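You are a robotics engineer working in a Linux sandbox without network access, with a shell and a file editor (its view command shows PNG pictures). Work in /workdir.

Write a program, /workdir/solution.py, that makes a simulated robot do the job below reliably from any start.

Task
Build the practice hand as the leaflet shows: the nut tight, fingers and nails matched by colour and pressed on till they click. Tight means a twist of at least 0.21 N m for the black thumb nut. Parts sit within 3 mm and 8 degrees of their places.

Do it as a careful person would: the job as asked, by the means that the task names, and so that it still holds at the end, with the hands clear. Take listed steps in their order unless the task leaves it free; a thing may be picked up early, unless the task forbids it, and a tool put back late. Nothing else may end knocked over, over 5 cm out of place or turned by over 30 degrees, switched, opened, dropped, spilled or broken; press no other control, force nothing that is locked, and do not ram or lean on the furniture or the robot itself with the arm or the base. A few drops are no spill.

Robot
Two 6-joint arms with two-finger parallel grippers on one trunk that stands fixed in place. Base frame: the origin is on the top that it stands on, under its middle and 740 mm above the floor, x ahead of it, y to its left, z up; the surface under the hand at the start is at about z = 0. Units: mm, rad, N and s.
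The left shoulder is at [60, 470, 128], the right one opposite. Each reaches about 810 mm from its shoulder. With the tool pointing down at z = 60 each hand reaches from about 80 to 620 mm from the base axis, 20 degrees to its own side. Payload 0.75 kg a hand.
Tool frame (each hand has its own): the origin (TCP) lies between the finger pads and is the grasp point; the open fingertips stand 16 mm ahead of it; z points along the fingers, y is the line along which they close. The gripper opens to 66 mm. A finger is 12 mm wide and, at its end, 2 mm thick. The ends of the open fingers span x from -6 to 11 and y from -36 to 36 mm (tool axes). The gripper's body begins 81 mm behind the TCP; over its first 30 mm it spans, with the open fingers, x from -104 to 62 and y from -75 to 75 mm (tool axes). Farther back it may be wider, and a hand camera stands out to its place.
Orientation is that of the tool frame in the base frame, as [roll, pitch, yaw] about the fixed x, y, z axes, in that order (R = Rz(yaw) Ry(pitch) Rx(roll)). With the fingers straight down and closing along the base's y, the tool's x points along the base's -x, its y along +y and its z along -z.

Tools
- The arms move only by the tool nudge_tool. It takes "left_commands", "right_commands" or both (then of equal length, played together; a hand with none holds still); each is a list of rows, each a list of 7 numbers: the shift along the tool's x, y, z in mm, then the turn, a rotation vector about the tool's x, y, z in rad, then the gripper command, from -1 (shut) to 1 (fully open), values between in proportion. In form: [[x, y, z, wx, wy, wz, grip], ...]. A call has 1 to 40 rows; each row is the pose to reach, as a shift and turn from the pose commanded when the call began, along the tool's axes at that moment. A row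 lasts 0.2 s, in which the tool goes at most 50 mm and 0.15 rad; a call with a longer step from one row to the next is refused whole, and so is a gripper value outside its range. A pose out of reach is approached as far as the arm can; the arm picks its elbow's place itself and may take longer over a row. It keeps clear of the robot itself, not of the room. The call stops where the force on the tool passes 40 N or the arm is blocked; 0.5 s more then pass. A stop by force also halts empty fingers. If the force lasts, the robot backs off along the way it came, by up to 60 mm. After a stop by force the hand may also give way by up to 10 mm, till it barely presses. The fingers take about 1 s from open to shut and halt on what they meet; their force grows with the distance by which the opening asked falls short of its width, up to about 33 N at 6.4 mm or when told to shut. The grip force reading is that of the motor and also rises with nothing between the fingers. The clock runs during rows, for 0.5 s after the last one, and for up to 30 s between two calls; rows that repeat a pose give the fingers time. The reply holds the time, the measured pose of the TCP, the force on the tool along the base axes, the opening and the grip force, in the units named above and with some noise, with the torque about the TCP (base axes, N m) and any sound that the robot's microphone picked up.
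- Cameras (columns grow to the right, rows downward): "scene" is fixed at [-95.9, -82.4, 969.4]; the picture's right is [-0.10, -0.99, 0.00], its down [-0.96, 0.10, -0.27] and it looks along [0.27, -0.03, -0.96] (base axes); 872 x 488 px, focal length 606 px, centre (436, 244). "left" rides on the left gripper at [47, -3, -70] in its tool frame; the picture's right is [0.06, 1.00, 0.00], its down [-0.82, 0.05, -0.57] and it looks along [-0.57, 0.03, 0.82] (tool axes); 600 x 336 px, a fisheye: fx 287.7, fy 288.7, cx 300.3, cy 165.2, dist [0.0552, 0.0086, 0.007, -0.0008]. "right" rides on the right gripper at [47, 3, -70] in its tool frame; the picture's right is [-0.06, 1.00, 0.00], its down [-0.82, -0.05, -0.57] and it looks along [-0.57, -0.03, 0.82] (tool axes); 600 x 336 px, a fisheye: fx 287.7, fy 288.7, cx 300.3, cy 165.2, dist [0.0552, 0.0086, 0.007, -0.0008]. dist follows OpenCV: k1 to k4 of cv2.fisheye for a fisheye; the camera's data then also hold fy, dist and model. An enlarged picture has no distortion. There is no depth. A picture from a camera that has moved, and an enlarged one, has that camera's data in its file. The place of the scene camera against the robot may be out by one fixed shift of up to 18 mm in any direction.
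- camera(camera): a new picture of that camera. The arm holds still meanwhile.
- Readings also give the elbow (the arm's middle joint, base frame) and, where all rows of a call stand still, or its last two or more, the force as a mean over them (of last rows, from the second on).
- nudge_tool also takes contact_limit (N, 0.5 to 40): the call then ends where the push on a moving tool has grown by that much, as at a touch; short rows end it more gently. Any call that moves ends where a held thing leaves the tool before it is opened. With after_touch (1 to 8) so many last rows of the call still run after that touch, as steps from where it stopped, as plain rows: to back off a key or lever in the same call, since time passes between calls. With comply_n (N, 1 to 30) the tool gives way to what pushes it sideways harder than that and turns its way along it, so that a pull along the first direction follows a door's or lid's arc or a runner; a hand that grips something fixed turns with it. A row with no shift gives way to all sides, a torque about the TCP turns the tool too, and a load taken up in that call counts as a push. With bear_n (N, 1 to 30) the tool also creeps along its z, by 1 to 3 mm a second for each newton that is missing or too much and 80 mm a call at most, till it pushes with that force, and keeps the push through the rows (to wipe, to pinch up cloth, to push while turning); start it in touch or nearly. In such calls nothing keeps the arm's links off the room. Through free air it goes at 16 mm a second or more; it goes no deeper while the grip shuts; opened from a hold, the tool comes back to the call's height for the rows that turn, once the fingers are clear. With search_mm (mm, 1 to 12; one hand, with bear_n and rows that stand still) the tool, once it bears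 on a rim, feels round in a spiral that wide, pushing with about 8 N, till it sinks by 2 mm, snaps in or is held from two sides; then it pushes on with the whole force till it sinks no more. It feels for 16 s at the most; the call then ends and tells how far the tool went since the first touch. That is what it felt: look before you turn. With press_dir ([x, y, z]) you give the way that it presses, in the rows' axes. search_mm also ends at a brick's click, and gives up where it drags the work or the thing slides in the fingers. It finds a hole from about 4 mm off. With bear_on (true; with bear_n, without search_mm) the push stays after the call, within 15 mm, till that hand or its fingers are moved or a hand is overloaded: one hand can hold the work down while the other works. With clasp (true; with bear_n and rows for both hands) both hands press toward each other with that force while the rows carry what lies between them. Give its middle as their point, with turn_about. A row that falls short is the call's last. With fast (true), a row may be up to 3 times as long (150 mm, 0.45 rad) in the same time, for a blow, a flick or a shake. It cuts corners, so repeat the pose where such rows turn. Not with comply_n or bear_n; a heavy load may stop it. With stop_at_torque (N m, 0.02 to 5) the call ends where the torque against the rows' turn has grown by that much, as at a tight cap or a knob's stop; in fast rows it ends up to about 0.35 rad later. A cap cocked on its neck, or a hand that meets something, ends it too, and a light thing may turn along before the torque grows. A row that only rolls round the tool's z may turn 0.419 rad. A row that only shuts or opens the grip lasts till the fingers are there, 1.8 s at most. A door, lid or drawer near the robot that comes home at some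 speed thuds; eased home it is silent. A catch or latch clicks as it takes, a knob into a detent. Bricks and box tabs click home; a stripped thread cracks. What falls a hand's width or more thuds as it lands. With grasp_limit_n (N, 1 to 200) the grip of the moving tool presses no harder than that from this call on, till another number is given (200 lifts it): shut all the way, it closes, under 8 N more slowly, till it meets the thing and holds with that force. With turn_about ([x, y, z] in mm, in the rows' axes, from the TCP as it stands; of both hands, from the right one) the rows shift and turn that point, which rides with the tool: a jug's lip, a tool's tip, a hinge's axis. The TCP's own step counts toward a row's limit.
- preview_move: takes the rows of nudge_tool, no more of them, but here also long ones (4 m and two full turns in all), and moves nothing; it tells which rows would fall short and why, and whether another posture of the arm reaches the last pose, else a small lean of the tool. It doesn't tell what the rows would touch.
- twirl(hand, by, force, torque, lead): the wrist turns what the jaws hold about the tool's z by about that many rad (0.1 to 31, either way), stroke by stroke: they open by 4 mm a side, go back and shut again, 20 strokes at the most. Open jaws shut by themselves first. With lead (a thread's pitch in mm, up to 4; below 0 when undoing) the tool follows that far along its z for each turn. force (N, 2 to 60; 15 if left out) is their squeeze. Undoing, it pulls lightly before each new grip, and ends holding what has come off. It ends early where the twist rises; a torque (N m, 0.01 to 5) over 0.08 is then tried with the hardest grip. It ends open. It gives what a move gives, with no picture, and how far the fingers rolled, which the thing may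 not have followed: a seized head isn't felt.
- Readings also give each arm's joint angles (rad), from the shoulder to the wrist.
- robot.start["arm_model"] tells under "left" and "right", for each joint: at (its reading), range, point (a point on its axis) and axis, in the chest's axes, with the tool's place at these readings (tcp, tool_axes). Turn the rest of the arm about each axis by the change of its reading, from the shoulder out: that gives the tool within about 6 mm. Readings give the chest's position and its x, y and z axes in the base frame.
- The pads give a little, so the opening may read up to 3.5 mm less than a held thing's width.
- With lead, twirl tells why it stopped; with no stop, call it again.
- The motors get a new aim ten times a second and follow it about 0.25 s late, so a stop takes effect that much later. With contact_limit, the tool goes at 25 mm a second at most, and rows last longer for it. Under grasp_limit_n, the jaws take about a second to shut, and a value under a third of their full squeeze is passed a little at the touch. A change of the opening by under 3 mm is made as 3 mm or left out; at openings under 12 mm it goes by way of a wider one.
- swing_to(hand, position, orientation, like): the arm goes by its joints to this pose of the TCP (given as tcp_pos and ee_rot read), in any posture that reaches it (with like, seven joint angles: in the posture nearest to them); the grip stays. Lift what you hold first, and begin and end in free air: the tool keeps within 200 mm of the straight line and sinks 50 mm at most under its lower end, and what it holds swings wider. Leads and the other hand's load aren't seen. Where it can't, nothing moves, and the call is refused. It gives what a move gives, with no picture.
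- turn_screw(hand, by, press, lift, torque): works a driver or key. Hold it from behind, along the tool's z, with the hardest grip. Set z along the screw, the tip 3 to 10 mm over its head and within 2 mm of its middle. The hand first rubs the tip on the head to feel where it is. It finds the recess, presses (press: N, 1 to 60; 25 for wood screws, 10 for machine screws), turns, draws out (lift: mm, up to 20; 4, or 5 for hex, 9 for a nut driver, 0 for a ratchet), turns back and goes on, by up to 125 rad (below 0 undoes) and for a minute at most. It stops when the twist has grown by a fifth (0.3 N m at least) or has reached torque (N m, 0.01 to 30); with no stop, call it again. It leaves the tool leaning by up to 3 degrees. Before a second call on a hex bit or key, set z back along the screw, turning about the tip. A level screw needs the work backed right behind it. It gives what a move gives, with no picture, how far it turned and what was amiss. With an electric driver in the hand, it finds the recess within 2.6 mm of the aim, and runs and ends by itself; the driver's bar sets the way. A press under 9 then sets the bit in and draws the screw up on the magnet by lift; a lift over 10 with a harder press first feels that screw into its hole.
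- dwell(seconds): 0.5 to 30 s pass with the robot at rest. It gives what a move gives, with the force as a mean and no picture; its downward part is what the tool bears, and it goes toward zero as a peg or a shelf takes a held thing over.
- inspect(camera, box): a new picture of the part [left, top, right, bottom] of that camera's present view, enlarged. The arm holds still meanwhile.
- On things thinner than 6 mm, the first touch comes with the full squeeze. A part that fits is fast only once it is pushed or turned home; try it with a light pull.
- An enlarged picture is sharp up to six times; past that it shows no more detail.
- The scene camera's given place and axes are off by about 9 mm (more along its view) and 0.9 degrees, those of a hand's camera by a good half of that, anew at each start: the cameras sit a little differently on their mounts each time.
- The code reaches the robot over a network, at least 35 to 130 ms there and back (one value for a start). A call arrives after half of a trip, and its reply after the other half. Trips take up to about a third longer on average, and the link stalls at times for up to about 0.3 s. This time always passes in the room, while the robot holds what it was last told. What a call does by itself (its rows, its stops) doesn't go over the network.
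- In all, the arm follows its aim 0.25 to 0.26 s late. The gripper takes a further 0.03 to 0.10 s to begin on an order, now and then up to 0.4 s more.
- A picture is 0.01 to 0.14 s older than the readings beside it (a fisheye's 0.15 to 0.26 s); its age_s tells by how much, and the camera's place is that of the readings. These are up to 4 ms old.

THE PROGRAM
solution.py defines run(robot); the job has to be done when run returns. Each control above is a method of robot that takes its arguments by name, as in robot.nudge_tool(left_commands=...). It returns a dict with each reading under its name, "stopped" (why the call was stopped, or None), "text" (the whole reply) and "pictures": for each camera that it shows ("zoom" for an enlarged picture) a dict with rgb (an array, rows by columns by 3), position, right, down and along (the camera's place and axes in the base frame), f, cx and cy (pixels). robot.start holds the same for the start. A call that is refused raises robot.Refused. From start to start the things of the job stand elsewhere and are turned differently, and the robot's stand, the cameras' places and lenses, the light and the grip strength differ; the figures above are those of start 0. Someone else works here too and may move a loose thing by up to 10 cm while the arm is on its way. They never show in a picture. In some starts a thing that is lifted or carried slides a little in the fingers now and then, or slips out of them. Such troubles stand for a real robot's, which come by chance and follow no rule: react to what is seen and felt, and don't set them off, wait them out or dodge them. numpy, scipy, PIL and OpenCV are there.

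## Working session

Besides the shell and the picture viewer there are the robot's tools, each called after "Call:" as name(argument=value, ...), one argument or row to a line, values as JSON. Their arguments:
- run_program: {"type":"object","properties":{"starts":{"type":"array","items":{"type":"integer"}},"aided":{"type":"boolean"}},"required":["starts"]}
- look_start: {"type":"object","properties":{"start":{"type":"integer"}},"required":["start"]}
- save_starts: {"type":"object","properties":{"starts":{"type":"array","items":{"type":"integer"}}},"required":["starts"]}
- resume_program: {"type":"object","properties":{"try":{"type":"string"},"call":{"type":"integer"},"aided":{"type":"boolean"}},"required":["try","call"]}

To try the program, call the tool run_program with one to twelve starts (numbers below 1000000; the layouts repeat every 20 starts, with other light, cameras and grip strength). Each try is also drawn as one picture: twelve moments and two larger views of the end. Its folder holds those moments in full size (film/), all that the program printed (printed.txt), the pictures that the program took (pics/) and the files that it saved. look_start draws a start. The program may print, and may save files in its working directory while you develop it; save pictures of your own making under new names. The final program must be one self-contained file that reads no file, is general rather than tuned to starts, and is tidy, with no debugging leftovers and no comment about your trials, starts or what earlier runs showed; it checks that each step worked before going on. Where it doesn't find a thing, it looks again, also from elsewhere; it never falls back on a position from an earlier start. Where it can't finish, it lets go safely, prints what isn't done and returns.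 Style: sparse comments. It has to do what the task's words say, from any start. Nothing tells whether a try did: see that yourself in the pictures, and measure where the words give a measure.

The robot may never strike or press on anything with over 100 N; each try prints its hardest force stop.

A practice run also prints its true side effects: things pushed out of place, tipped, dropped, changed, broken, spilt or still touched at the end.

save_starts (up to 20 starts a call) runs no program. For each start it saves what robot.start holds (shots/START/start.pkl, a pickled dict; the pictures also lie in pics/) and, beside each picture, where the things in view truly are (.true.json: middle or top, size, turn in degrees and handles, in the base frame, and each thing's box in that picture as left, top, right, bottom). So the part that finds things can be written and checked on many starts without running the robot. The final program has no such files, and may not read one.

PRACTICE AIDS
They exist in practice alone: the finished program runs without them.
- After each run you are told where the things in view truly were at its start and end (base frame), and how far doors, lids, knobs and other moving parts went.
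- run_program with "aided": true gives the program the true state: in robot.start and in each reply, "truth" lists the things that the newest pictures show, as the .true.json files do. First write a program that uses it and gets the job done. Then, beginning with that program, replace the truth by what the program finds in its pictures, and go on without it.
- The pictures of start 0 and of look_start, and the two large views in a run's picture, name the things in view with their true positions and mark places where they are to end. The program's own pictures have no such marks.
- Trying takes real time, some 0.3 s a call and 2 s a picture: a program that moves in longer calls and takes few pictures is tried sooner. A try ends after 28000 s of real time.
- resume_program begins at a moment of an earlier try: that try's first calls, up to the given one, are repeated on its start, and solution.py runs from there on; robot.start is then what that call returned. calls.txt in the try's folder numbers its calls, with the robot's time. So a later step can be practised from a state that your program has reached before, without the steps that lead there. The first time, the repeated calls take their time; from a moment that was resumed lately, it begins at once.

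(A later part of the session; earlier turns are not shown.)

```bash
cd /workdir/src; cat arm.py find.py; cat mk.sh final.sh
```

```text
# ---------------------------------------------------------------- the arms

DOWN = pose(np.diag([-1., 1, -1]))
TIP, PAD_END, PAD_HALF = np.array([2.8, 0, 16]), 2.4, 5.5
UPPER, FORE, HAND, CROOK = np.hypot(60, 300), 300, 200, np.arctan2(60, 300)
LOW = np.array([-3.0, -1.75, .45, -1.5, .15, -3.0])
HIGH = np.array([3.0, 1.19, 3.05, 1.5, 2.17, 3.0])
PLAY, STIFFNESS = np.array([5, 30, 15, 6, 12, 8]) / 1000, np.repeat([290e3, 36e3], 3)
SAG = np.array([[-8, -42, -20, -12, -12, -10], [12, -4, 8, 14, 14, 14]]) / 1000


class Trouble(Exception):
    pass


class Slip(Trouble):
    pass


def forward(q):
    """The tool's pose from the shoulder."""
    return (pose(rz(q[0]) @ ry(q[1])) @ pose(ry(q[2]), (60, 0, 300)) @ shift(z=FORE)
            @ pose(rz(q[3]) @ ry(q[4]) @ rz(q[5])) @ shift(z=HAND))


def inverse(T):
    x, y, z = T[:3, 3] - HAND * T[:3, 2]
    bend = np.arccos(np.clip((x * x + y * y + z * z - UPPER ** 2 - FORE ** 2) / (2 * UPPER * FORE), -1, 1))
    waist, elbow = np.arctan2(y, x), bend + CROOK
    shoulder = np.arctan2(np.hypot(x, y), z) - np.arctan2(FORE * np.sin(bend), UPPER + FORE * np.cos(bend)) - CROOK
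    M = (rz(waist) @ ry(shoulder + elbow)).T @ T[:3, :3]
    return np.array([waist, shoulder, elbow, np.arctan2(M[1, 2], M[0, 2]), np.arccos(np.clip(M[2, 2], -1, 1)),
                     np.arctan2(M[2, 1], -M[2, 0])])


def down(x, y, z, yaw=0., lean=0.):
    """Tool pose with the fingertips at x, y, z; at yaw 0 the camera is on the -x side, and lean lowers it."""
    return flat(x, y, z, yaw) @ pose(ry(-lean)) @ DOWN @ shift(*-TIP)


def overhang(lean):
    """How far the pads' lowest corner lies below the fingertips."""
    return PAD_END * np.cos(lean) + PAD_HALF * abs(np.sin(lean))


class Arm:
    """q: motor angles as read; aim: as commanded. base, offset and mount turn them into true poses.
    slack: the least and most that aim leads q by. bias: how the tool's readings differ from the pictures' data.
    load is the part in the jaws, held its pose in the tool's frame, and grasp the tool's pose on it as planned.
    clicks: the clicks heard, less the pops."""

    def __init__(self, robot, name):
        self.robot, self.name, self.side = robot, name, 1 if name == "left" else -1
        self.shoulder = shift(60, 470 * self.side, 128)
        self.lens = robot.start["pictures"][name]
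        self.given_mount = pose(ry(-35.08 * DEG) @ rz(np.pi / 2), (47, -2.7 * self.side, -70))
        self.given_mount[:3, :3] = rz(-3.425 * DEG * self.side) @ self.given_mount[:3, :3]
        self.base, self.offset, self.mount = self.shoulder, np.zeros(6), self.given_mount
        self.slack = np.array([[-2.5, -34, -15, -3, -4, -4], [2.5, -4, 0, 3, 8, 4]]) / 1000
        self.clicked, self.clicks, self.load, self.held, self.grasp = False, 0, None, None, None
        self.bias, self.gaps = np.zeros(6), []
        self.take(robot.start)
        self.aim, self.goal, self.lead, self.adrift = self.q, self.q, np.zeros(6), True
        self.grip, self.squeeze = 1., 200

    def take(self, reply):
        self.read = pose(Rot.from_euler("xyz", reply[self.name + "_ee_rot"]).as_matrix(), reply[self.name + "_tcp_pos"])
        self.q = inverse(inv(self.shoulder) @ shift(*self.bias[:3]) @ self.read @ shift(*self.bias[3:]))
        self.width, self.stopped = reply[self.name + "_width"], reply.get("stopped")
        self.force = np.array(reply.get(self.name + "_mean force", reply[self.name + "_force"]))
        self.torque = np.array(reply[self.name + "_torque"])
        return self.listen(reply)

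    def listen(self, reply):
        for sound in re.findall(r"\b(snap|click|pop)", " ".join(re.findall(r"heard:.*", reply["text"]))):
            self.clicks += -1 if sound == "pop" else 1
            self.clicked |= sound != "pop"
        return reply

    def pose_at(self, q):
        return self.base @ forward(q + self.offset)

    @property
    def tool(self):
        return self.pose_at(self.q)

    @property
    def tip(self):
        return apply(self.tool, TIP)

    def solve(self, T):
        """The motor angles for T, or for the nearest pose where T is too far away."""
        T = inv(self.base) @ T
        wrist = apply(T, (0, 0, -HAND))
        reach = norm(apply(forward(LOW + self.offset), (0, 0, -HAND)))
        q = inverse(shift(*wrist * min(reach / norm(wrist) - 1, 0)) @ T) - self.offset
        q[5] = wrap(q[5])
        if min(abs(q[5]), abs(self.q[5])) > 2.93:
            q[5] = self.q[5] + wrap(q[5] - self.q[5])
        return np.clip(q, LOW - .01, HIGH + .01)

    def margin(self, T, roll=0.):
        """How far (rad) the joints stay from their limits at this pose, if the roll may be that far off."""
        q = inverse(inv(self.base) @ T) - self.offset
        q[5] = max(abs(wrap(q[5])) - roll, 0)
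        return min(np.minimum(q - LOW, HIGH - q).min(), q[2] + self.offset[2] - LOW[2])

    def rows(self, path):
        back, turn, rows = inv(forward(self.aim)), np.zeros(3), []
        for q in path:
            step = untwist(back @ forward(q))
            turn = min((step[3:] - k * 2 * np.pi * unit(step[3:]) for k in (0, 1)), key=lambda v: norm(v - turn))
            rows.append(np.r_[step[:3], turn, self.grip].tolist())
        return {self.name + "_commands": rows}

    def fits(self, T):
        """Whether the arm stays clear of the robot's own body at and round T."""
        path = [*np.linspace(self.aim, self.solve(shift(z=90) @ T), 9), *(self.solve(shift(*d) @ T) for d in ring(0, 0, -3, 6, 4))]
        return "body" not in self.robot.preview_move(**self.rows(path))["text"]

    def send(self, path, **options):
        """One call through these motor angles; tells whether it went all the way."""
        reply = self.take(self.robot.nudge_tool(**self.rows(path), **options))
        self.aim, short = np.array(path[-1]), bool(self.stopped) or "out of reach" in reply["text"]
        if short:
            self.aim, self.adrift = self.q + self.slack.mean(0), True
        if self.load and (self.width < self.load.width - 6 or "left the tool" in (self.stopped or "")):
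            part, self.load = self.load, None
            raise Slip(f"the {part.name} slipped out")
        return not short

    def resync(self):
        """After a stop the commanded pose is unknown; a swing to where the tool is, elbow bent, sets it anew."""
        if self.adrift:
            aim = self.solve(self.pose_at(self.q + self.slack.mean(0)))
            T = self.shoulder @ forward(aim)
            like = np.insert(aim * ([-1, 1, 1, -1, 1, -1] if self.side > 0 else 1), 2, 0)
            try:
                self.take(self.robot.swing_to(hand=self.name, position=T[:3, 3].tolist(), like=like.tolist(),
                                              orientation=Rot.from_matrix(T[:3, :3]).as_euler("xyz").tolist()))
                self.aim, self.adrift = aim, False
            except self.robot.Refused:
                pass

    def line(self, start, T, speed):
        """Motor angles, a row each, that take the fingertips straight to T; the roll stays within its range."""
        A, goal = self.pose_at(start), self.solve(T)
        a, b = apply(A, TIP), apply(T, TIP)
        n = int(1.5 * max(norm(b - a) / speed, np.abs(goal - start).max() / .09, norm(logr(A[:3, :3].T @ T[:3, :3])) / .11)) + 1
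        path = []
        for s in np.arange(1, n) / n:
            s = s * s * (3 - 2 * s)
            z = unit(A[:3, 2] * (1 - s) + T[:3, 2] * s)
            x = unit(np.cross([0, 1, .01], z))
            q = self.solve(pose(np.c_[x, np.cross(z, x), z], a * (1 - s) + b * s - TIP[2] * z))
            path.append(np.r_[q[:5], start[5] * (1 - s) + goal[5] * s])
        return path + [goal]

    def play(self, path):
        rows, last = [], self.aim
        for q in path:
            step = untwist(inv(forward(last)) @ forward(q))
            n = int(max(norm(step[:3]) / 40, norm(step[3:]) / .13, np.abs(q - last).max() / .13)) + 1
            rows += [last + (q - last) * k / n for k in range(1, n + 1)]
            last = q
        return all(self.send(rows[k:k + 40]) for k in range(0, len(rows), 40))

    def move(self, *poses, speed=36., free=True):
        """Through the poses; each joint's command runs ahead by its friction, which moves in free air measure."""
        path = [self.q]
        for T in poses:
            path += self.line(path[-1], T, speed)
        path = np.array(path)
        lag, aims = np.clip(self.aim - self.q, *self.slack), []
        for step, q in zip(np.diff(path, axis=0), path[1:]):
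            lag = np.clip(lag + 2 * step, *self.slack)
            aims.append(q + lag)
        if self.play(aims + aims[-1:] * 2) and free and not self.adrift:
            late = path[-1] - path[max(len(path) - 5, 0)]
            self.learn(np.where(np.abs(late) > .02, np.sign(late), 0))
        elif self.stopped:
            raise Trouble(f"the {self.name} hand was held up on its way")

    def learn(self, way):
        surprise = np.clip(self.aim - self.q - np.where(way > 0, self.slack[1], self.slack[0]), -PLAY, PLAY) * np.abs(way)
        self.slack = self.slack + surprise * np.where([way < 0, way > 0], .5, .3)
        width = np.clip(self.slack[1] - self.slack[0], .6 * PLAY, 1.6 * PLAY)
        self.slack = np.where(way > 0, [self.slack[1] - width, self.slack[1]], [self.slack[0], self.slack[0] + width])
        self.slack += np.clip(self.slack.mean(0), *SAG) - self.slack.mean(0)

    def miss(self, T, point=TIP):
        """How far a point of the tool is beside its place at T, and how far above it."""
        e = apply(self.tool, point) - apply(T, point)
        return norm(e[:2]), e[2]

    def settle(self, T, point=TIP, within=1., aside=(0, 0)):
        """The joints move in jerks, so the tool comes down on T, from aside, again and again until it stands well."""
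        if self.adrift:
            self.lift(15)
            self.resync()
        goal = self.goal = self.solve(T)
        up, back = (self.solve(shift(*d, 12) @ T) - goal for d in ((0, 0), aside))
        still = np.abs(up) < [.006, 0, 0, .006, 0, .006]
        way = np.where(np.where(still, back, up) < 0, 1, -1)
        back = -way * (np.maximum(-way * back, 0) + .003)
        for k in range(12):
            near, far = np.where(way > 0, self.slack[::-1], self.slack)
            path = [goal + back + lag for lag in (far, far, (near + far) / 2)]
            self.lead = near
            if not self.play(path + [goal + near + back * s for s in (1, .8, .6, .4, .2, 0, 0)]) or self.force[2] > 24:
                return False
            self.learn(way)
            self.lead = np.where(still, self.q - goal + self.slack.mean(0), near)
            side, height = self.miss(T, point)
            if side < within * (1 + k / 8) and abs(height) < 2.5 and norm(logr(T[:3, :3].T @ self.tool[:3, :3])) < .7 * DEG:
                return True
        return False

    def sink(self, *poses, speed=2.5):
        """Goes on from where it settled, with the same lead in each joint."""
        path = [self.goal]
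        for T in poses:
            change = self.solve(T) - path[-1]
            n = int(max(norm(apply(T, TIP) - apply(self.pose_at(path[-1]), TIP)) / speed, np.abs(change).max() / .03)) + 1
            path += [path[-1] + change * k / n for k in range(1, n + 1)]
        self.goal = path[-1]
        return self.play([q + self.lead for q in path[1:] + path[-1:]])

    def creep(self, depth):
        return self.sink(shift(z=-depth) @ self.pose_at(self.goal), speed=1.5)

    def push(self, force, wobble=0.):
        """Bears straight down on what it touches: each joint's command leads by what that force bends it.
        With wobble, the wrist circles by so many rad meanwhile."""
        lever = np.array([apply(self.pose_at(self.q + d), TIP)[2] - self.tip[2] for d in np.eye(6) * 1e-4]) * 1e4
        T = self.pose_at(self.goal)
        self.goal = self.solve(shift(z=self.tip[2] - apply(T, TIP)[2]) @ T)
        aim = self.goal + self.lead - force * lever / STIFFNESS
        circle = [aim + np.r_[0, 0, 0, d] for d in ring(0, 0, 0, wobble, 8)] if wobble else []
        return self.play([(self.aim + aim) / 2, *circle, aim, aim])

    def lift(self, height, speed=36.):
        self.move(shift(z=height) @ self.tool, speed=speed, free=False)

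    def rest(self):
        """Takes the lead out of the command, so that friction holds every joint where it is."""
        self.play([self.q + self.slack.mean(0)] * 2)

    def roll(self, angle, step, drop=0., **options):
        """Turns the wrist to a joint angle, going drop mm down on the way."""
        goal = self.solve(shift(z=-drop) @ self.pose_at(self.aim)) if drop else self.aim
        path = np.linspace(self.aim, np.r_[goal[:5], angle], int(abs(angle - self.aim[5]) / step) + 2)[1:]
        return all(self.send(path[k:k + 40], **options) for k in range(0, len(path), 40))

    def jaws_to(self, width, squeeze=None):
        self.grip = float(np.clip(width / 33 - 1, -1, 1))
        options = {} if squeeze in (None, self.squeeze) else {"grasp_limit_n": squeeze}
        self.squeeze = squeeze or self.squeeze
        self.send([self.aim] * 3, **options)

    def look(self, *regions, wide=False):
        """An enlarged picture for each set of points; q follows what the picture's own reading says."""
        time.sleep(.35)  # a picture is older than its readings, so the arm has to be at rest
        boxes = [fisheye_box(self.lens, apply(inv(self.tool @ self.mount), P)) for P in regions] + [[0, 0, 600, 336]] * wide
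        shots = [self.listen(self.robot.inspect(camera=self.name, box=box))["pictures"]["zoom"] for box in boxes]
        T = camera_pose(shots[0]) @ inv(self.given_mount)
        self.q = inverse(inv(self.shoulder) @ T)
        self.gaps.append((np.c_[np.eye(3), T[:3, :3]], (T - self.read)[:3, 3]))
        A, gaps = map(np.concatenate, zip(*self.gaps))
        self.bias = least_squares(lambda x: np.r_[A @ x - gaps, .2 * x], self.bias, loss="soft_l1", f_scale=.2).x
        return View([Picture(p) for p in shots], self.tool @ self.mount, [(jaws(self.width, None), self.tool)])


# ---------------------------------------------------------------- finding things

GOOD, FAIR, POOR = .6, .48, .35


def outline_probes(view, feats, T, gap, most=90):
    S = sample_edges(view, feats, T, 1.5)
    S = S[np.abs(S[:, 6:9]).sum(1) > 0]
    S = S[np.isfinite(view.colours(apply(T, S[:, :3]))[:, 0])]
    S = S[::len(S) // most + 1]
    out = gap * unit(np.cross(S[:, 3:6], S[:, :3] - (inv(T) @ view.cam)[:3, 3]))
    return np.c_[S[:, :3] - out, S[:, :3] + out, S[:, 6:9], np.zeros(len(S)), 1 / np.sqrt(S[:, 10])]


def refind(view, feats, T, sigma, pivot=(0, 0, 0), match=Fit.share, gap=1.5):
    """Fits a thing known to be near T; where that matches badly, from other starting poses too."""
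    best = fit(view, feats, T, sigma, min(max(sigma[:2]) * 1.3, 3), pivot=pivot)
    if match(best) < .85:
        rows = outline_probes(view, feats, T, gap)
        if len(rows) > 8:
            poses = T @ scatter(sigma, 3000, pivot)
            for k in best_poses(view, rows, poses, 3, 2 * gap):
                U = polish(view, rows, poses[k], np.multiply(sigma, .3), pivot)
                best = max(best, fit(view, feats, U, sigma, 1.5, T, pivot), key=match)
    return best


def levelled(T, about):
    return pose(rz(yaw_of(T)), apply(T, about) - rz(yaw_of(T)) @ about)


def fit_lying(view, part, T, reach=2.5):
    """Fits a part that lies free; it counts as level unless a tilt explains the picture better."""
    loose = fit(view, part.features, T, (8, 8, 5, 7, 7, 10), reach, pivot=part.middle)
    if tilt_of(loose.T) > 25 * DEG and part.match(loose) > GOOD:
        return loose
    level = fit(view, part.features, levelled(loose.T, part.middle), (8, 8, 3, .4, .4, 10), 2, pivot=part.middle)
    tilted = tilt_of(loose.T) > 3 * DEG and loose.count() > 1.06 * level.count()
    return loose if tilted or part.match(loose) > part.match(level) + .1 else level


def colour_at(view, P):
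    rgb = np.exp(view.colours(P)) - 12
    rgb = rgb[np.isfinite(rgb[:, 0])]
    hue = np.angle((rgb @ np.exp(2j * np.pi / 3 * np.arange(3))).sum())
    return min(HUES, key=lambda c: abs(wrap(HUES[c] * DEG - hue)))


def footprint(part, T):
    """Discs, as (middle, radius), that cover a part."""
    length, width, _ = np.ptp(part.hull, axis=0) / 2
    return [(apply(T, part.middle + [x, 0, 0]), width + 4) for x in np.linspace(-1, 1, 7) * (length - width)]


def clear_of(P, discs):
    return np.all([np.ones(len(P), bool)] + [np.linalg.norm((P - middle)[:, :2], axis=1) > r for middle, r in discs], 0)


def search(view, part, area, floor, avoid=()):
    """The best match of a part within area (x0, x1, y0, y1) and clear of the discs to avoid, or None."""
    yaws = np.arange(0, part.period or 1e-3, min(2.2 / part.size, 10 * DEG))
    tilts = [np.eye(3)]
    if part in FINGERS or part in ROLLED.values():
        tilts += [ry(a * DEG) for a in (-21, -11, 11, 21)]
    if part is NUT:
        tilts += [rotv(36 * DEG * d) for d in ring(0, 0, 0, 1, 12)]
    if part in NAILS and floor != NAIL_STAND:
        tilts += [ry(20 * DEG)]
    turns = np.array([rz(a) @ R for a in yaws for R in tilts])
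    poses, most = [], int(np.clip((area[1] - area[0]) / 16, 3, 14))
    for point, radius, tone in part.marks:
        spots = round_spots(view, area, floor + point[2], radius, tone)
        for spot in spots[clear_of(spots, avoid)][:most]:
            T = np.tile(np.eye(4), (len(turns), 1, 1))
            T[:, :3, :3], T[:, :3, 3] = turns, spot - turns @ point
            poses.append(T)
    if not poses:
        return None
    poses = np.concatenate(poses)
    poses = poses[clear_of(poses[:, :3, :3] @ part.middle + poses[:, :3, 3], avoid)]
    best, best_score = None, 0
    for n, k in enumerate(best_poses(view, part.probes, poses, 14, 8) if len(poses) else ()):
        if n > 3 and best and part.match(best) > .75:
            break
        T = polish(view, part.probes, poses[k], (1.2, 1.2, 2, 2.5, 2.5, 80 / part.size), part.middle)
        if contrast(view, part.probes, T[None])[0] < .8 * best_score:
            continue
        for roll in ROLLS[1:] if part in ROLLED.values() else ROLLS[:1]:
            result = fit_lying(view, part, T @ roll)
            score, match = contrast(view, part.probes, (result.T @ inv(roll))[None])[0], part.match(result)
            if match > .45 and score > .2 and score * match > best_score \
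                    and (not part.colour or colour_at(view, apply(result.T, ring(*part.marks[0][0], 2.5, 12))) == part.colour):
                best, best_score = result, score * match
    return best


def search_plate(view, poses):
    found = []
    for k in best_poses(view, PLATE.probes, poses, 4, 15):
        T = polish(view, PLATE.probes, poses[k], (5, 5, 5, 1.5, 1.5, 2), PLATE.middle)
        found.append(fit(view, PLATE.features, T, (20, 20, 20, 4, 4, 5), 7, pivot=PLATE.middle))
        if PLATE.match(found[-1]) > .8:
            break
    return max(found, key=PLATE.match)


def ball(point, radius):
    return np.asarray(point, float) + radius * np.vstack([np.eye(3), -np.eye(3), ring(0, 0, 0, 1, 4, np.pi / 4)])


def around(part, T, margin):
    return (apply(T, part.hull)[:, None] + ball((0, 0, 0), margin)).reshape(-1, 3)


def calibrate_camera(arm):
    """Finds where the hand's camera truly sits, from the outline of the jaws."""
    view = arm.look(apply(arm.tool, np.vstack([ball((0, s * (arm.width / 2 + 3), 8), 20) for s in (-1, 1)])))
    view, feats = View(view.pictures, arm.given_mount), jaws(arm.width)
    rows = outline_probes(view, feats, np.eye(4), 1.)
    grid = np.mgrid[-16:16.1:1, -16:16.1:1, -16:16.1:4].reshape(3, -1).T
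    poses = np.array([shift(*d) for d in grid @ arm.given_mount[:3, :3].T])
    best = max((fit(view, feats, poses[k], (10, 10, 10, .3, .3, .3), 1.5, pivot=TIP)
                for k in best_poses(view, rows, poses, 3, 2)), key=Fit.count)
    if min(best.share("jaw-1"), best.share("jaw1")) < .75:
        return False
    arm.mount = inv(best.T) @ arm.given_mount
    return True


def calibrate_joints(arm, sightings, mount):
    """Fits the joints' zero errors and the arm's place to (motor angles, true camera pose) pairs; gives the misfit."""
    sigma = np.r_[25, 25, 1, np.multiply([.1, .1, 4, .01, 3, 3, 3, 3, 3], DEG), .1, .1, .1, np.full(3, .2 * DEG)]

    def model(x):
        x = x * sigma
        return arm.shoulder @ twist(x[:6]), x[6:12], twist(x[12:]) @ mount

    def misfit(x):
        base, offset, cam = model(x)
        errors = [untwist(cam @ inv(seen) @ base @ forward(q + offset)) for q, seen in sightings]
        return np.r_[np.ravel(errors / np.repeat([.7, .12 * DEG], 3)), x]

    result = least_squares(misfit, np.zeros(18), loss="soft_l1", f_scale=2)
    arm.base, arm.offset, arm.mount = model(result.x)
    return np.abs(result.fun[:-18]).max()


#!/bin/bash
cd /workdir/src; cat geo.py vision.py parts.py arm.py find.py job.py dbg.py "$1" > ../solution.py; python3 -m py_compile ../solution.py
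#!/bin/bash
cd /workdir/src; cat geo.py vision.py parts.py arm.py find.py job.py > ../solution.py; python3 -m py_compile ../solution.py
```

```bash
cd /workdir/src; sed -n 1,350p job.py
```

```text
# ---------------------------------------------------------------- the job

STATIONS = {"right": ((-90, -70, 170, 50, -15), (-110, -170, 110, 90, 0), (-130, -10, 120, -10, -10),
                      (-20, -50, 125, 100, 0), (-170, -90, 130, 30, 0), (-100, -40, 150, -60, -15)),
            "left": ((-90, 100, 170, -60, -15), (-170, 170, 110, -50, 0), (-30, 170, 120, -120, 0),
                     (-60, 50, 130, 0, 20), (-110, 120, 140, -90, 10), (-120, 70, 150, 0, -15))}
PECKS = np.array([(0, 0), (0, 0), (1, 0), (-1, 0), (0, 1), (0, -1), (0, 0), (2, 0), (-2, 0), (1, 1), (-1, -1), (1, -1), (-1, 1)])
STROKE, TIGHT = 2.9, .21
TABLE = (-20, 440, -450, 420)
JAW_POINTS = [(x + k * dx, y + k * dy, 16 - 10 * k) for x, dx in ((-2.7, -3.6), (2.8, 0), (8.4, 1.7))
              for y, dy in ((0, 1), (1.6, 4.5)) for k in (0, .5, 1, 2, 3)] + [(x, 42, -32) for x in (-23, 26)]
BODY_POINTS = [(x, s * y, z) for s in (-1, 1) for x, y, z in
               ((-40, 75, -81), (30, 75, -81), (-104, 25, -81), (-104, 25, -125), (-70, 25, -81), (66, 22, -58), (70, 22, -100))]


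def floor_of(part):
    return NAIL_STAND if part in NAILS else WASHER_RAIL if part is WASHER else BOARD_TOP


def roll_of(part, T):
    """How far a finger has rolled over; 0 where it is the right way up."""
    return np.arctan2(T[2, 1], T[2, 2]) if part in FINGERS and tilt_of(T) > 55 * DEG else 0


def grips(part, T):
    """Ways to hold a part that lies at T in the plate's frame: the tool's pose in its frame, the turn that it
    gets on its seat, and a cost. At a lean of -25 degrees the camera looks straight down on the fingertips."""
    back, steep, roll = np.pi, -25 * DEG, roll_of(part, T)
    raised = abs(T[2, 3] - WASHER_RAIL) < 4 and T[1, 3] > 105
    if roll:
        return [(turned(rx(np.sign(roll) * a * DEG - roll), AXIS) @ down(20, 0, AXIS[2], side), 0, -a / 60)
                for a in (-10, 0, 12, 24) for side in (0, back)]
    if part is BLOCK:
        return [(spun(a) @ down(0, 0, 8, back, lean), a, lean - steep) for a in (0, 180) for lean in (steep, 0)]
    if part is PALM:
        return [(down(9, 0, 6, back, lean), 0, lean - steep) for lean in (steep, 0)]
    if part is WASHER:
        ways = [(down(0, 0, .3, back, steep), 0)] if raised else \
            [(down(x, 0, overhang(a * DEG) - .8, back, a * DEG), -a / 40) for x, a in ((0, -3), (2.5, -10))]
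        return [(spun(a) @ grip, -a, cost + raised * abs(a) / 300) for grip, cost in ways for a in range(-180, 180, 30)]
    if part is NUT:
        return [(spun(a) @ down(0, 0, 6.5, 0, steep), b - a, 0) for a in range(15, 360, 30) for b in (120, 150, 180)]
    leans = [(a * DEG, side) for a in (-24, -12, 0, 12, 24) for side in (0, back)]
    if part in FINGERS:
        return [(down(12, 0, 8.5, side, lean), 0, .08 * side + .3 * abs(lean)) for lean, side in leans]
    return [(down(np.interp(lean * np.cos(side), (-.2, 0, .2), (-2, 0, 4)), 0, overhang(lean) - .7, side, lean),
             0, .08 * (back - side) + .8 * abs(lean)) for lean, side in leans]


class Job:
    """at: where the plate and the loose parts are; built: where the fitted parts are on the plate."""

    def __init__(self, robot):
        self.robot = robot
        self.arms = self.left, self.right = Arm(robot, "left"), Arm(robot, "right")
        self.scene_lens = robot.start["pictures"]["scene"]
        self.scene_cam = camera_pose(self.scene_lens)
        self.at, self.built, self.dropped, self.todo = {}, {PLATE: np.eye(4)}, set(), list(ORDER)
        self.busy = self.left

    def build(self):
        for part in list(self.todo):
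            try:
                if part.parent in self.built and self.put_on(part) and (part is not NUT or self.screw_down(self.right)):
                    self.todo.remove(part)
                    self.mend(part)
            except Trouble as trouble:
                print(f"Left out: {trouble}.")
            if part in self.todo and not part.colour:
                return
        if not self.todo:
            self.straighten()

    def get_ready(self):
        for _ in range(4):
            try:
                seen = self.find_plate()
                self.scene_cam = self.at[PLATE] @ inv(seen) @ self.scene_cam
                if all(self.calibrate(arm) for arm in self.arms):
                    view = self.overview()
                    return [self.spot(view, part, TABLE, [floor_of(part), BOARD_TOP]) for part in ORDER]
            except Trouble as trouble:
                print(f"Once more: {trouble}.")
        raise Trouble("the cameras could not make out the jaws and the plate")

    def finish(self):
        for arm in self.arms * 2:
            try:
                self.put_back(arm)
                arm.jaws_to(max(arm.width, 36))
                self.park(arm)
            except (Trouble, self.robot.Refused) as trouble:
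                print(f"While clearing away: {trouble}.")

    # ------------------------------------------------------------ looking

    def scene(self, *areas):
        c, pictures = self.scene_lens, []
        size = np.array(c["rgb"].shape[1::-1])
        for x0, x1, y0, y1 in areas:
            X = apply(inv(self.scene_cam), [[x, y, 15] for x in (x0, x1) for y in (y0, y1)])
            p = np.clip(X[:, :2] / X[:, 2:] * c["f"] + [c["cx"], c["cy"]], 0, size)
            if np.ptp(p, axis=0).min() > 10:
                box = [int(k) for k in (*p.min(0), *p.max(0))]
                pictures.append(Picture(self.robot.inspect(camera="scene", box=box)["pictures"]["zoom"]))
        return View(pictures, self.scene_cam)

    def overview(self):
        self.park(*self.arms)
        return self.scene(*[(x, x + 265, y, y + 470) for x in (-30, 205) for y in (-470, -40)])

    def close_up(self, plate):
        x, y = apply(plate, PLATE.middle)[:2]
        return self.scene((x - 135, x + 135, y - 120, y + 120))

    def find_plate(self):
        """Sets the plate where the scene camera's rays meet the board; gives its pose as that camera sees it."""
        grid = np.mgrid[130:360:8, -160:130:8, -40:41:4].reshape(3, -1).T
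        poses = np.array([flat(x, y, 0, a * DEG) @ shift(84.5) for x, y, a in grid])
        self.park(*self.arms)
        for margin in (0, 40, 80):
            found = search_plate(self.scene((40 - margin, 460, -330 - margin, 290 + margin)), poses)
            if found.share("edge") > .4:
                break
        else:
            raise Trouble("the plate was not found")
        seen = fit(self.close_up(found.T), self.assembly(), found.T, (20, 20, 20, .7, .7, 5), 3,
                   levelled(found.T, PLATE.middle), PLATE.middle).T
        eye, middle = self.scene_cam[:3, 3], apply(seen, PLATE.middle)
        middle = eye + (middle - eye) * (PLATE.middle[2] - eye[2]) / (middle[2] - eye[2])
        self.at[PLATE] = flat(*middle, yaw_of(seen)) @ shift(*-PLATE.middle)
        return seen

    def calibrate(self, arm):
        """Looks at the plate from several sides to learn where the readings truly put the hand."""
        plate, sightings, mount, misfit = self.at[PLATE], [], None, np.inf
        arm.jaws_to(30)
        for x, y, z, yaw, lean in STATIONS[arm.name]:
            arm.move(plate @ down(x, y, z, yaw * DEG, lean * DEG))
            if mount is None:
                if not calibrate_camera(arm):
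                    continue
                mount = arm.mount
            view = arm.look(around(PLATE, plate, 8 if sightings else 45))
            errors = scatter((4, 4, 4, 1, 1, 1), 500) if sightings else scatter((16, 16, 14, 4, 4, 3), 8000)
            found = search_plate(view, view.cam @ errors @ inv(view.cam) @ plate)
            if PLATE.match(found) > GOOD and found.count() > 100:
                sightings.append((arm.q, plate @ inv(found.T) @ view.cam))
                misfit = calibrate_joints(arm, sightings, mount)
            if len(sightings) == 4:
                break
        self.park(arm)
        return len(sightings) > 2 and misfit < 10

    def spot(self, view, part, area, floors, avoid=(), rolled=False):
        """Searches a view for the part, lying at one height after another."""
        kind, best, enough = ROLLED.get(part) if rolled else part, None, GOOD
        others = [disc for p, T in self.places(part, PLATE).items() for disc in footprint(p, T)
                  if rolled or p in FINGERS and part in FINGERS and p in self.built]
        for k, floor in enumerate(floors if kind else ()):
            if all(abs(floor - other) > 4 for other in floors[:k]):
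                found = search(view, kind, area, floor, others + list(avoid))
                if found and kind.match(found) > enough:
                    best, enough = found, kind.match(found)
            if best and (enough > .85 or part not in self.dropped):
                break
        if best:
            self.at[part] = best.T
        return bool(best)

    def look_for(self, arm, part):
        """Looks with the hand's camera where the part is thought to be, from two sides if need be."""
        T, margin, views = self.at[part], 45 if part in self.dropped else 14, []
        (x, y, z), r = apply(T, part.middle), part.size + margin
        area = (x - r, x + r, y - r, y + r)
        floors = [z - part.middle[2], floor_of(part), BOARD_TOP, 0, PLATE_TOP] + [30, 42, 54, 62] * (part in self.dropped)
        over = shift(z=60) @ T @ self.choose_grip(arm, part)[1]
        for stand in (over, over @ shift(-45, 0, -25)):
            self.travel(arm, stand, 110)
            views.append(arm.look(around(part, T, margin)).behind([(self.assembly(), self.at[PLATE])]))
            if self.spot(views[-1], part, area, floors):
                return True
        return any(self.spot(view, part, area, floors[:5], rolled=True) for view in views)

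    def sweep(self, part):
        """Views of the table, from above and then from each hand, with the area and the heights to search."""
        yield self.overview(), TABLE, [floor_of(part), BOARD_TOP]
        for arm in self.arms[::-1] if part.colour else self.arms:
            self.park(self.other(arm))
            for x, y in ((x, y * arm.side) for y in (290, 170, 50) for x in (145, 320)):
                self.travel(arm, down(x, y, 150, -arm.side * np.pi / 2, -25 * DEG), 150)
                view = arm.look(ball((x, y, 10), 120))
                yield view, (x - 115, x + 115, y - 90, y + 90), [floor_of(part), BOARD_TOP, PLATE_TOP, 54]

    def locate(self, part, avoid):
        return any(self.spot(view, part, area, floors, avoid, rolled)
                   for view, area, floors in self.sweep(part) for rolled in (False, True))

    def sight(self, arm, spot, size=22, extra=None):
        """Measures the assembly round a spot of it, and the part in the jaws; extra is one more (part, place) on it."""
        size += 28 * (arm.load in NAILS)
        for _ in range(3):
            plate = self.at[PLATE]
            near = [(arm.load, arm.tool @ arm.held)] if arm.load else [(extra[0], plate @ extra[1])] if extra else []
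            view = arm.look(*[around(p, T, 5) for p, T in near], ball(apply(plate, spot), size), wide=True)
            if arm.load:
                self.in_hand(arm, view, 1)
                view, near = view.behind([(arm.load.features, arm.tool @ arm.held)]), []
            past, feats = view.behind([(p.features, T) for p, T in near]), self.assembly(hand_only=NUT not in self.todo)
            found = refind(past, feats, plate, (2, 2, 1.5, .4, .4, .6), spot)
            if found.share() < .55:
                farther = refind(past, feats, plate, (7, 7, 2, .4, .4, 3), spot, gap=4)
                found = farther if farther.share() > found.share() + .03 else found
            if found.share() > FAIR or found.share() > POOR and found.share("dot", "slot", "peg", "hole") > .7:
                self.at[PLATE] = found.T
                return view
            stand = shift(z=25) @ inv(plate) @ arm.tool
            self.find_plate()
            self.travel(arm, self.at[PLATE] @ stand, 130)
        raise Trouble("the hand on the plate was not recognised")

    def in_hand(self, arm, view, sigma):
        for s in (sigma, 4):
            found = refind(view, arm.load.features, arm.tool @ arm.held, np.repeat([s, 2 * s], 3), apply(inv(arm.held), TIP))
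            if found.share() > GOOD:
                break
        if found.share() < POOR:
            raise Trouble(f"the {arm.load.name} has shifted in the jaws")
        arm.held = inv(arm.tool) @ found.T

    def check_hold(self, arm):
        part = arm.load
        slid = norm(apply(inv(arm.held), TIP) - apply(arm.grasp, TIP))
        if tilt_of(arm.grasp @ arm.held) > (22 if part in NAILS else 13) * DEG or slid > 3 + part.size / 18 + 2 * (part in NAILS):
            raise Trouble(f"the {part.name} has shifted in the jaws")

    def places(self, *apart):
        known = {**self.at, **{p: self.at[PLATE] @ T for p, T in self.built.items()}}
        return {p: T for p, T in known.items() if p not in apart}

    def things(self, *apart):
        return [(p.features, T) for p, T in self.places(*apart).items()]

    def assembly(self, hand_only=False):
        """The palm can swivel a little on the plate, so fingers and nails are placed by the hand only."""
        return [f.moved(T) for p, T in self.built.items() if p is not PLATE or not hand_only for f in p.features]

    # ------------------------------------------------------------ moving

    def other(self, arm):
        return self.left if arm is self.right else self.right

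    def park(self, *arms):
        for arm in arms:
            rest = down(310, 420 * arm.side, 230)
            if norm(arm.tip - apply(rest, TIP)) > 30:
                self.travel(arm, rest, 130)

    def travel(self, arm, T, height):
        """Up, across with the fingertips at least at height, and down to T."""
        a, b = arm.tip, apply(T, TIP)
        if norm((a - b)[:2]) < 15 and norm(logr(arm.tool[:3, :3].T @ T[:3, :3])) < .25:
            return arm.move(T)
        if a[2] < height - 3:
            arm.lift(height - a[2])
        arm.resync()
        arm.move(*[shift(z=height - b[2]) @ T] * int(b[2] < height - 3), T)

    def descend(self, arm, T):
        """Down on T in ever smaller steps, so as not to pass it; stops at a touch."""
        arm.settle(shift(z=5) @ T, within=.7)
        free = arm.force[2]
        for _ in range(12):
            height = arm.miss(T)[1]
            if height < .7 or arm.force[2] > free + 6 or not arm.creep(max(.7 * height, 1)):
                break
        arm.rest()

    def room(self, arm, T, width, *apart):
        """Clearance of the gripper at T: 1 is ample, 0 is touching."""
        tips = [(x, s * (width / 2 + y), z) for s in (-1, 1) for x, y, z in JAW_POINTS]
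        P = apply(T, np.vstack([tips, BODY_POINTS]))
        back = arm.shoulder @ inv(arm.base)
        x, y, z = apply(back, P).T
        foot = max(395, *(apply(back @ U, p.hull)[:, 0].max() + 16 for p, U in self.places().items()))
        leaflet, pole, bases = (foot + .66 * z - x) / 1.2, np.hypot(x, y), np.hypot(x - 60, np.abs(y) - 470)
        gap = np.min([leaflet, pole - np.where(z < 30, 55, 35), bases - np.where(z < 35, 125, 90)], axis=0)
        gap[len(tips):] = np.minimum(gap[len(tips):], P[len(tips):, 2] - BOARD_TOP)
        for feats, U in self.things(*apart):
            local = apply(inv(U), P)
            for f in feats:
                if f.solid:
                    gap = np.minimum(gap, (local @ f.planes[:, :3].T + f.planes[:, 3]).max(1))
        return min(gap[:len(tips)].min() / 4, gap[len(tips):].min() / 20, 1)

    # ------------------------------------------------------------ picking up

    def choose_grip(self, arm, part):
        """The way to hold the part with the most reach and room at both ends, as (worth, grip, turn on the seat)."""
        def worth(grip, turn, cost):
            T, goal = self.at[part] @ grip, self.at[PLATE] @ self.home(part, turn) @ grip
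            good = min(arm.margin(T, .22) / .12, arm.margin(shift(z=60) @ T, .22) / .12, self.room(arm, T, part.opening, part))
            if not roll_of(part, self.at[part]):
                good = min(good, arm.margin(goal) / .12, arm.margin(shift(z=max(35, part.rise + 15)) @ goal) / .12,
                           self.room(arm, goal, part.opening, *self.at) + .5)
            return good - cost - .3 * tilt_of(T @ DOWN) - .005 * abs(arm.solve(T)[5] - arm.q[5])
        ways = [(worth(*way), *way[:2]) for way in grips(part, inv(self.at[PLATE]) @ self.at[part])]
        ways.sort(key=lambda way: -way[0])
        return next((way for way in ways[:12] if way[0] < -1 or arm.fits(self.at[part] @ way[1])), ways[0])

    def fetch(self, part):
        """Finds the part and takes it up with the arm that suits; gives the turn that it is to get on its seat."""
        empty = []
        for _ in range(10):
            if part not in self.at and not self.locate(part, empty):
                if not empty:
                    raise Trouble(f"the {part.name} was not found")
                empty = []
                continue
            usual = self.right if part.colour else self.left
            arm = self.busy = max(self.arms, key=lambda arm: self.choose_grip(arm, part)[0] + .5 * (arm is usual))
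            self.park(self.other(arm))
            arm.jaws_to(part.opening, 15 if part is WASHER else 200)
            if not self.look_for(arm, part):
                empty.append((apply(self.at.pop(part), part.middle), 6))
                continue
            worth, grip, turn = self.choose_grip(arm, part)
            if worth > -1.5 and self.pick(arm, part, grip):
                if not roll_of(part, self.at[part]):
                    self.in_hand(arm, arm.look(around(part, arm.tool @ arm.held, 4)), 1.5)
                    self.check_hold(arm)
                    return turn
                self.roll_over(arm, part)
        raise Trouble(f"the {part.name} could not be picked up")

    def pick(self, arm, part, grip):
        kind = ROLLED[part] if roll_of(part, self.at[part]) else part
        self.travel(arm, shift(z=16) @ self.at[part] @ grip, self.at[part][2, 3] + 60)
        view = arm.look(around(part, self.at[part], 3)).behind([(self.assembly(), self.at[PLATE])])
        found = refind(view, kind.features, self.at[part], (1.5, 1.5, 1.5, .4, .4, 1.5), part.middle, kind.match)
        if kind.match(found) < (GOOD if kind is part else POOR):
            return False
        self.at[part] = found.T
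        self.descend(arm, arm.pose_at(arm.solve(found.T @ grip)))
        arm.jaws_to(0)
        if not -4.5 < arm.width - kind.width < 2.5:
            self.release(arm, part, part.opening)
            return False
        arm.load, arm.grasp = part, grip
        arm.held = twist(untwist(inv(arm.tool) @ found.T @ grip) * [1, 0, 1, 0, 1, 0]) @ inv(grip)
```

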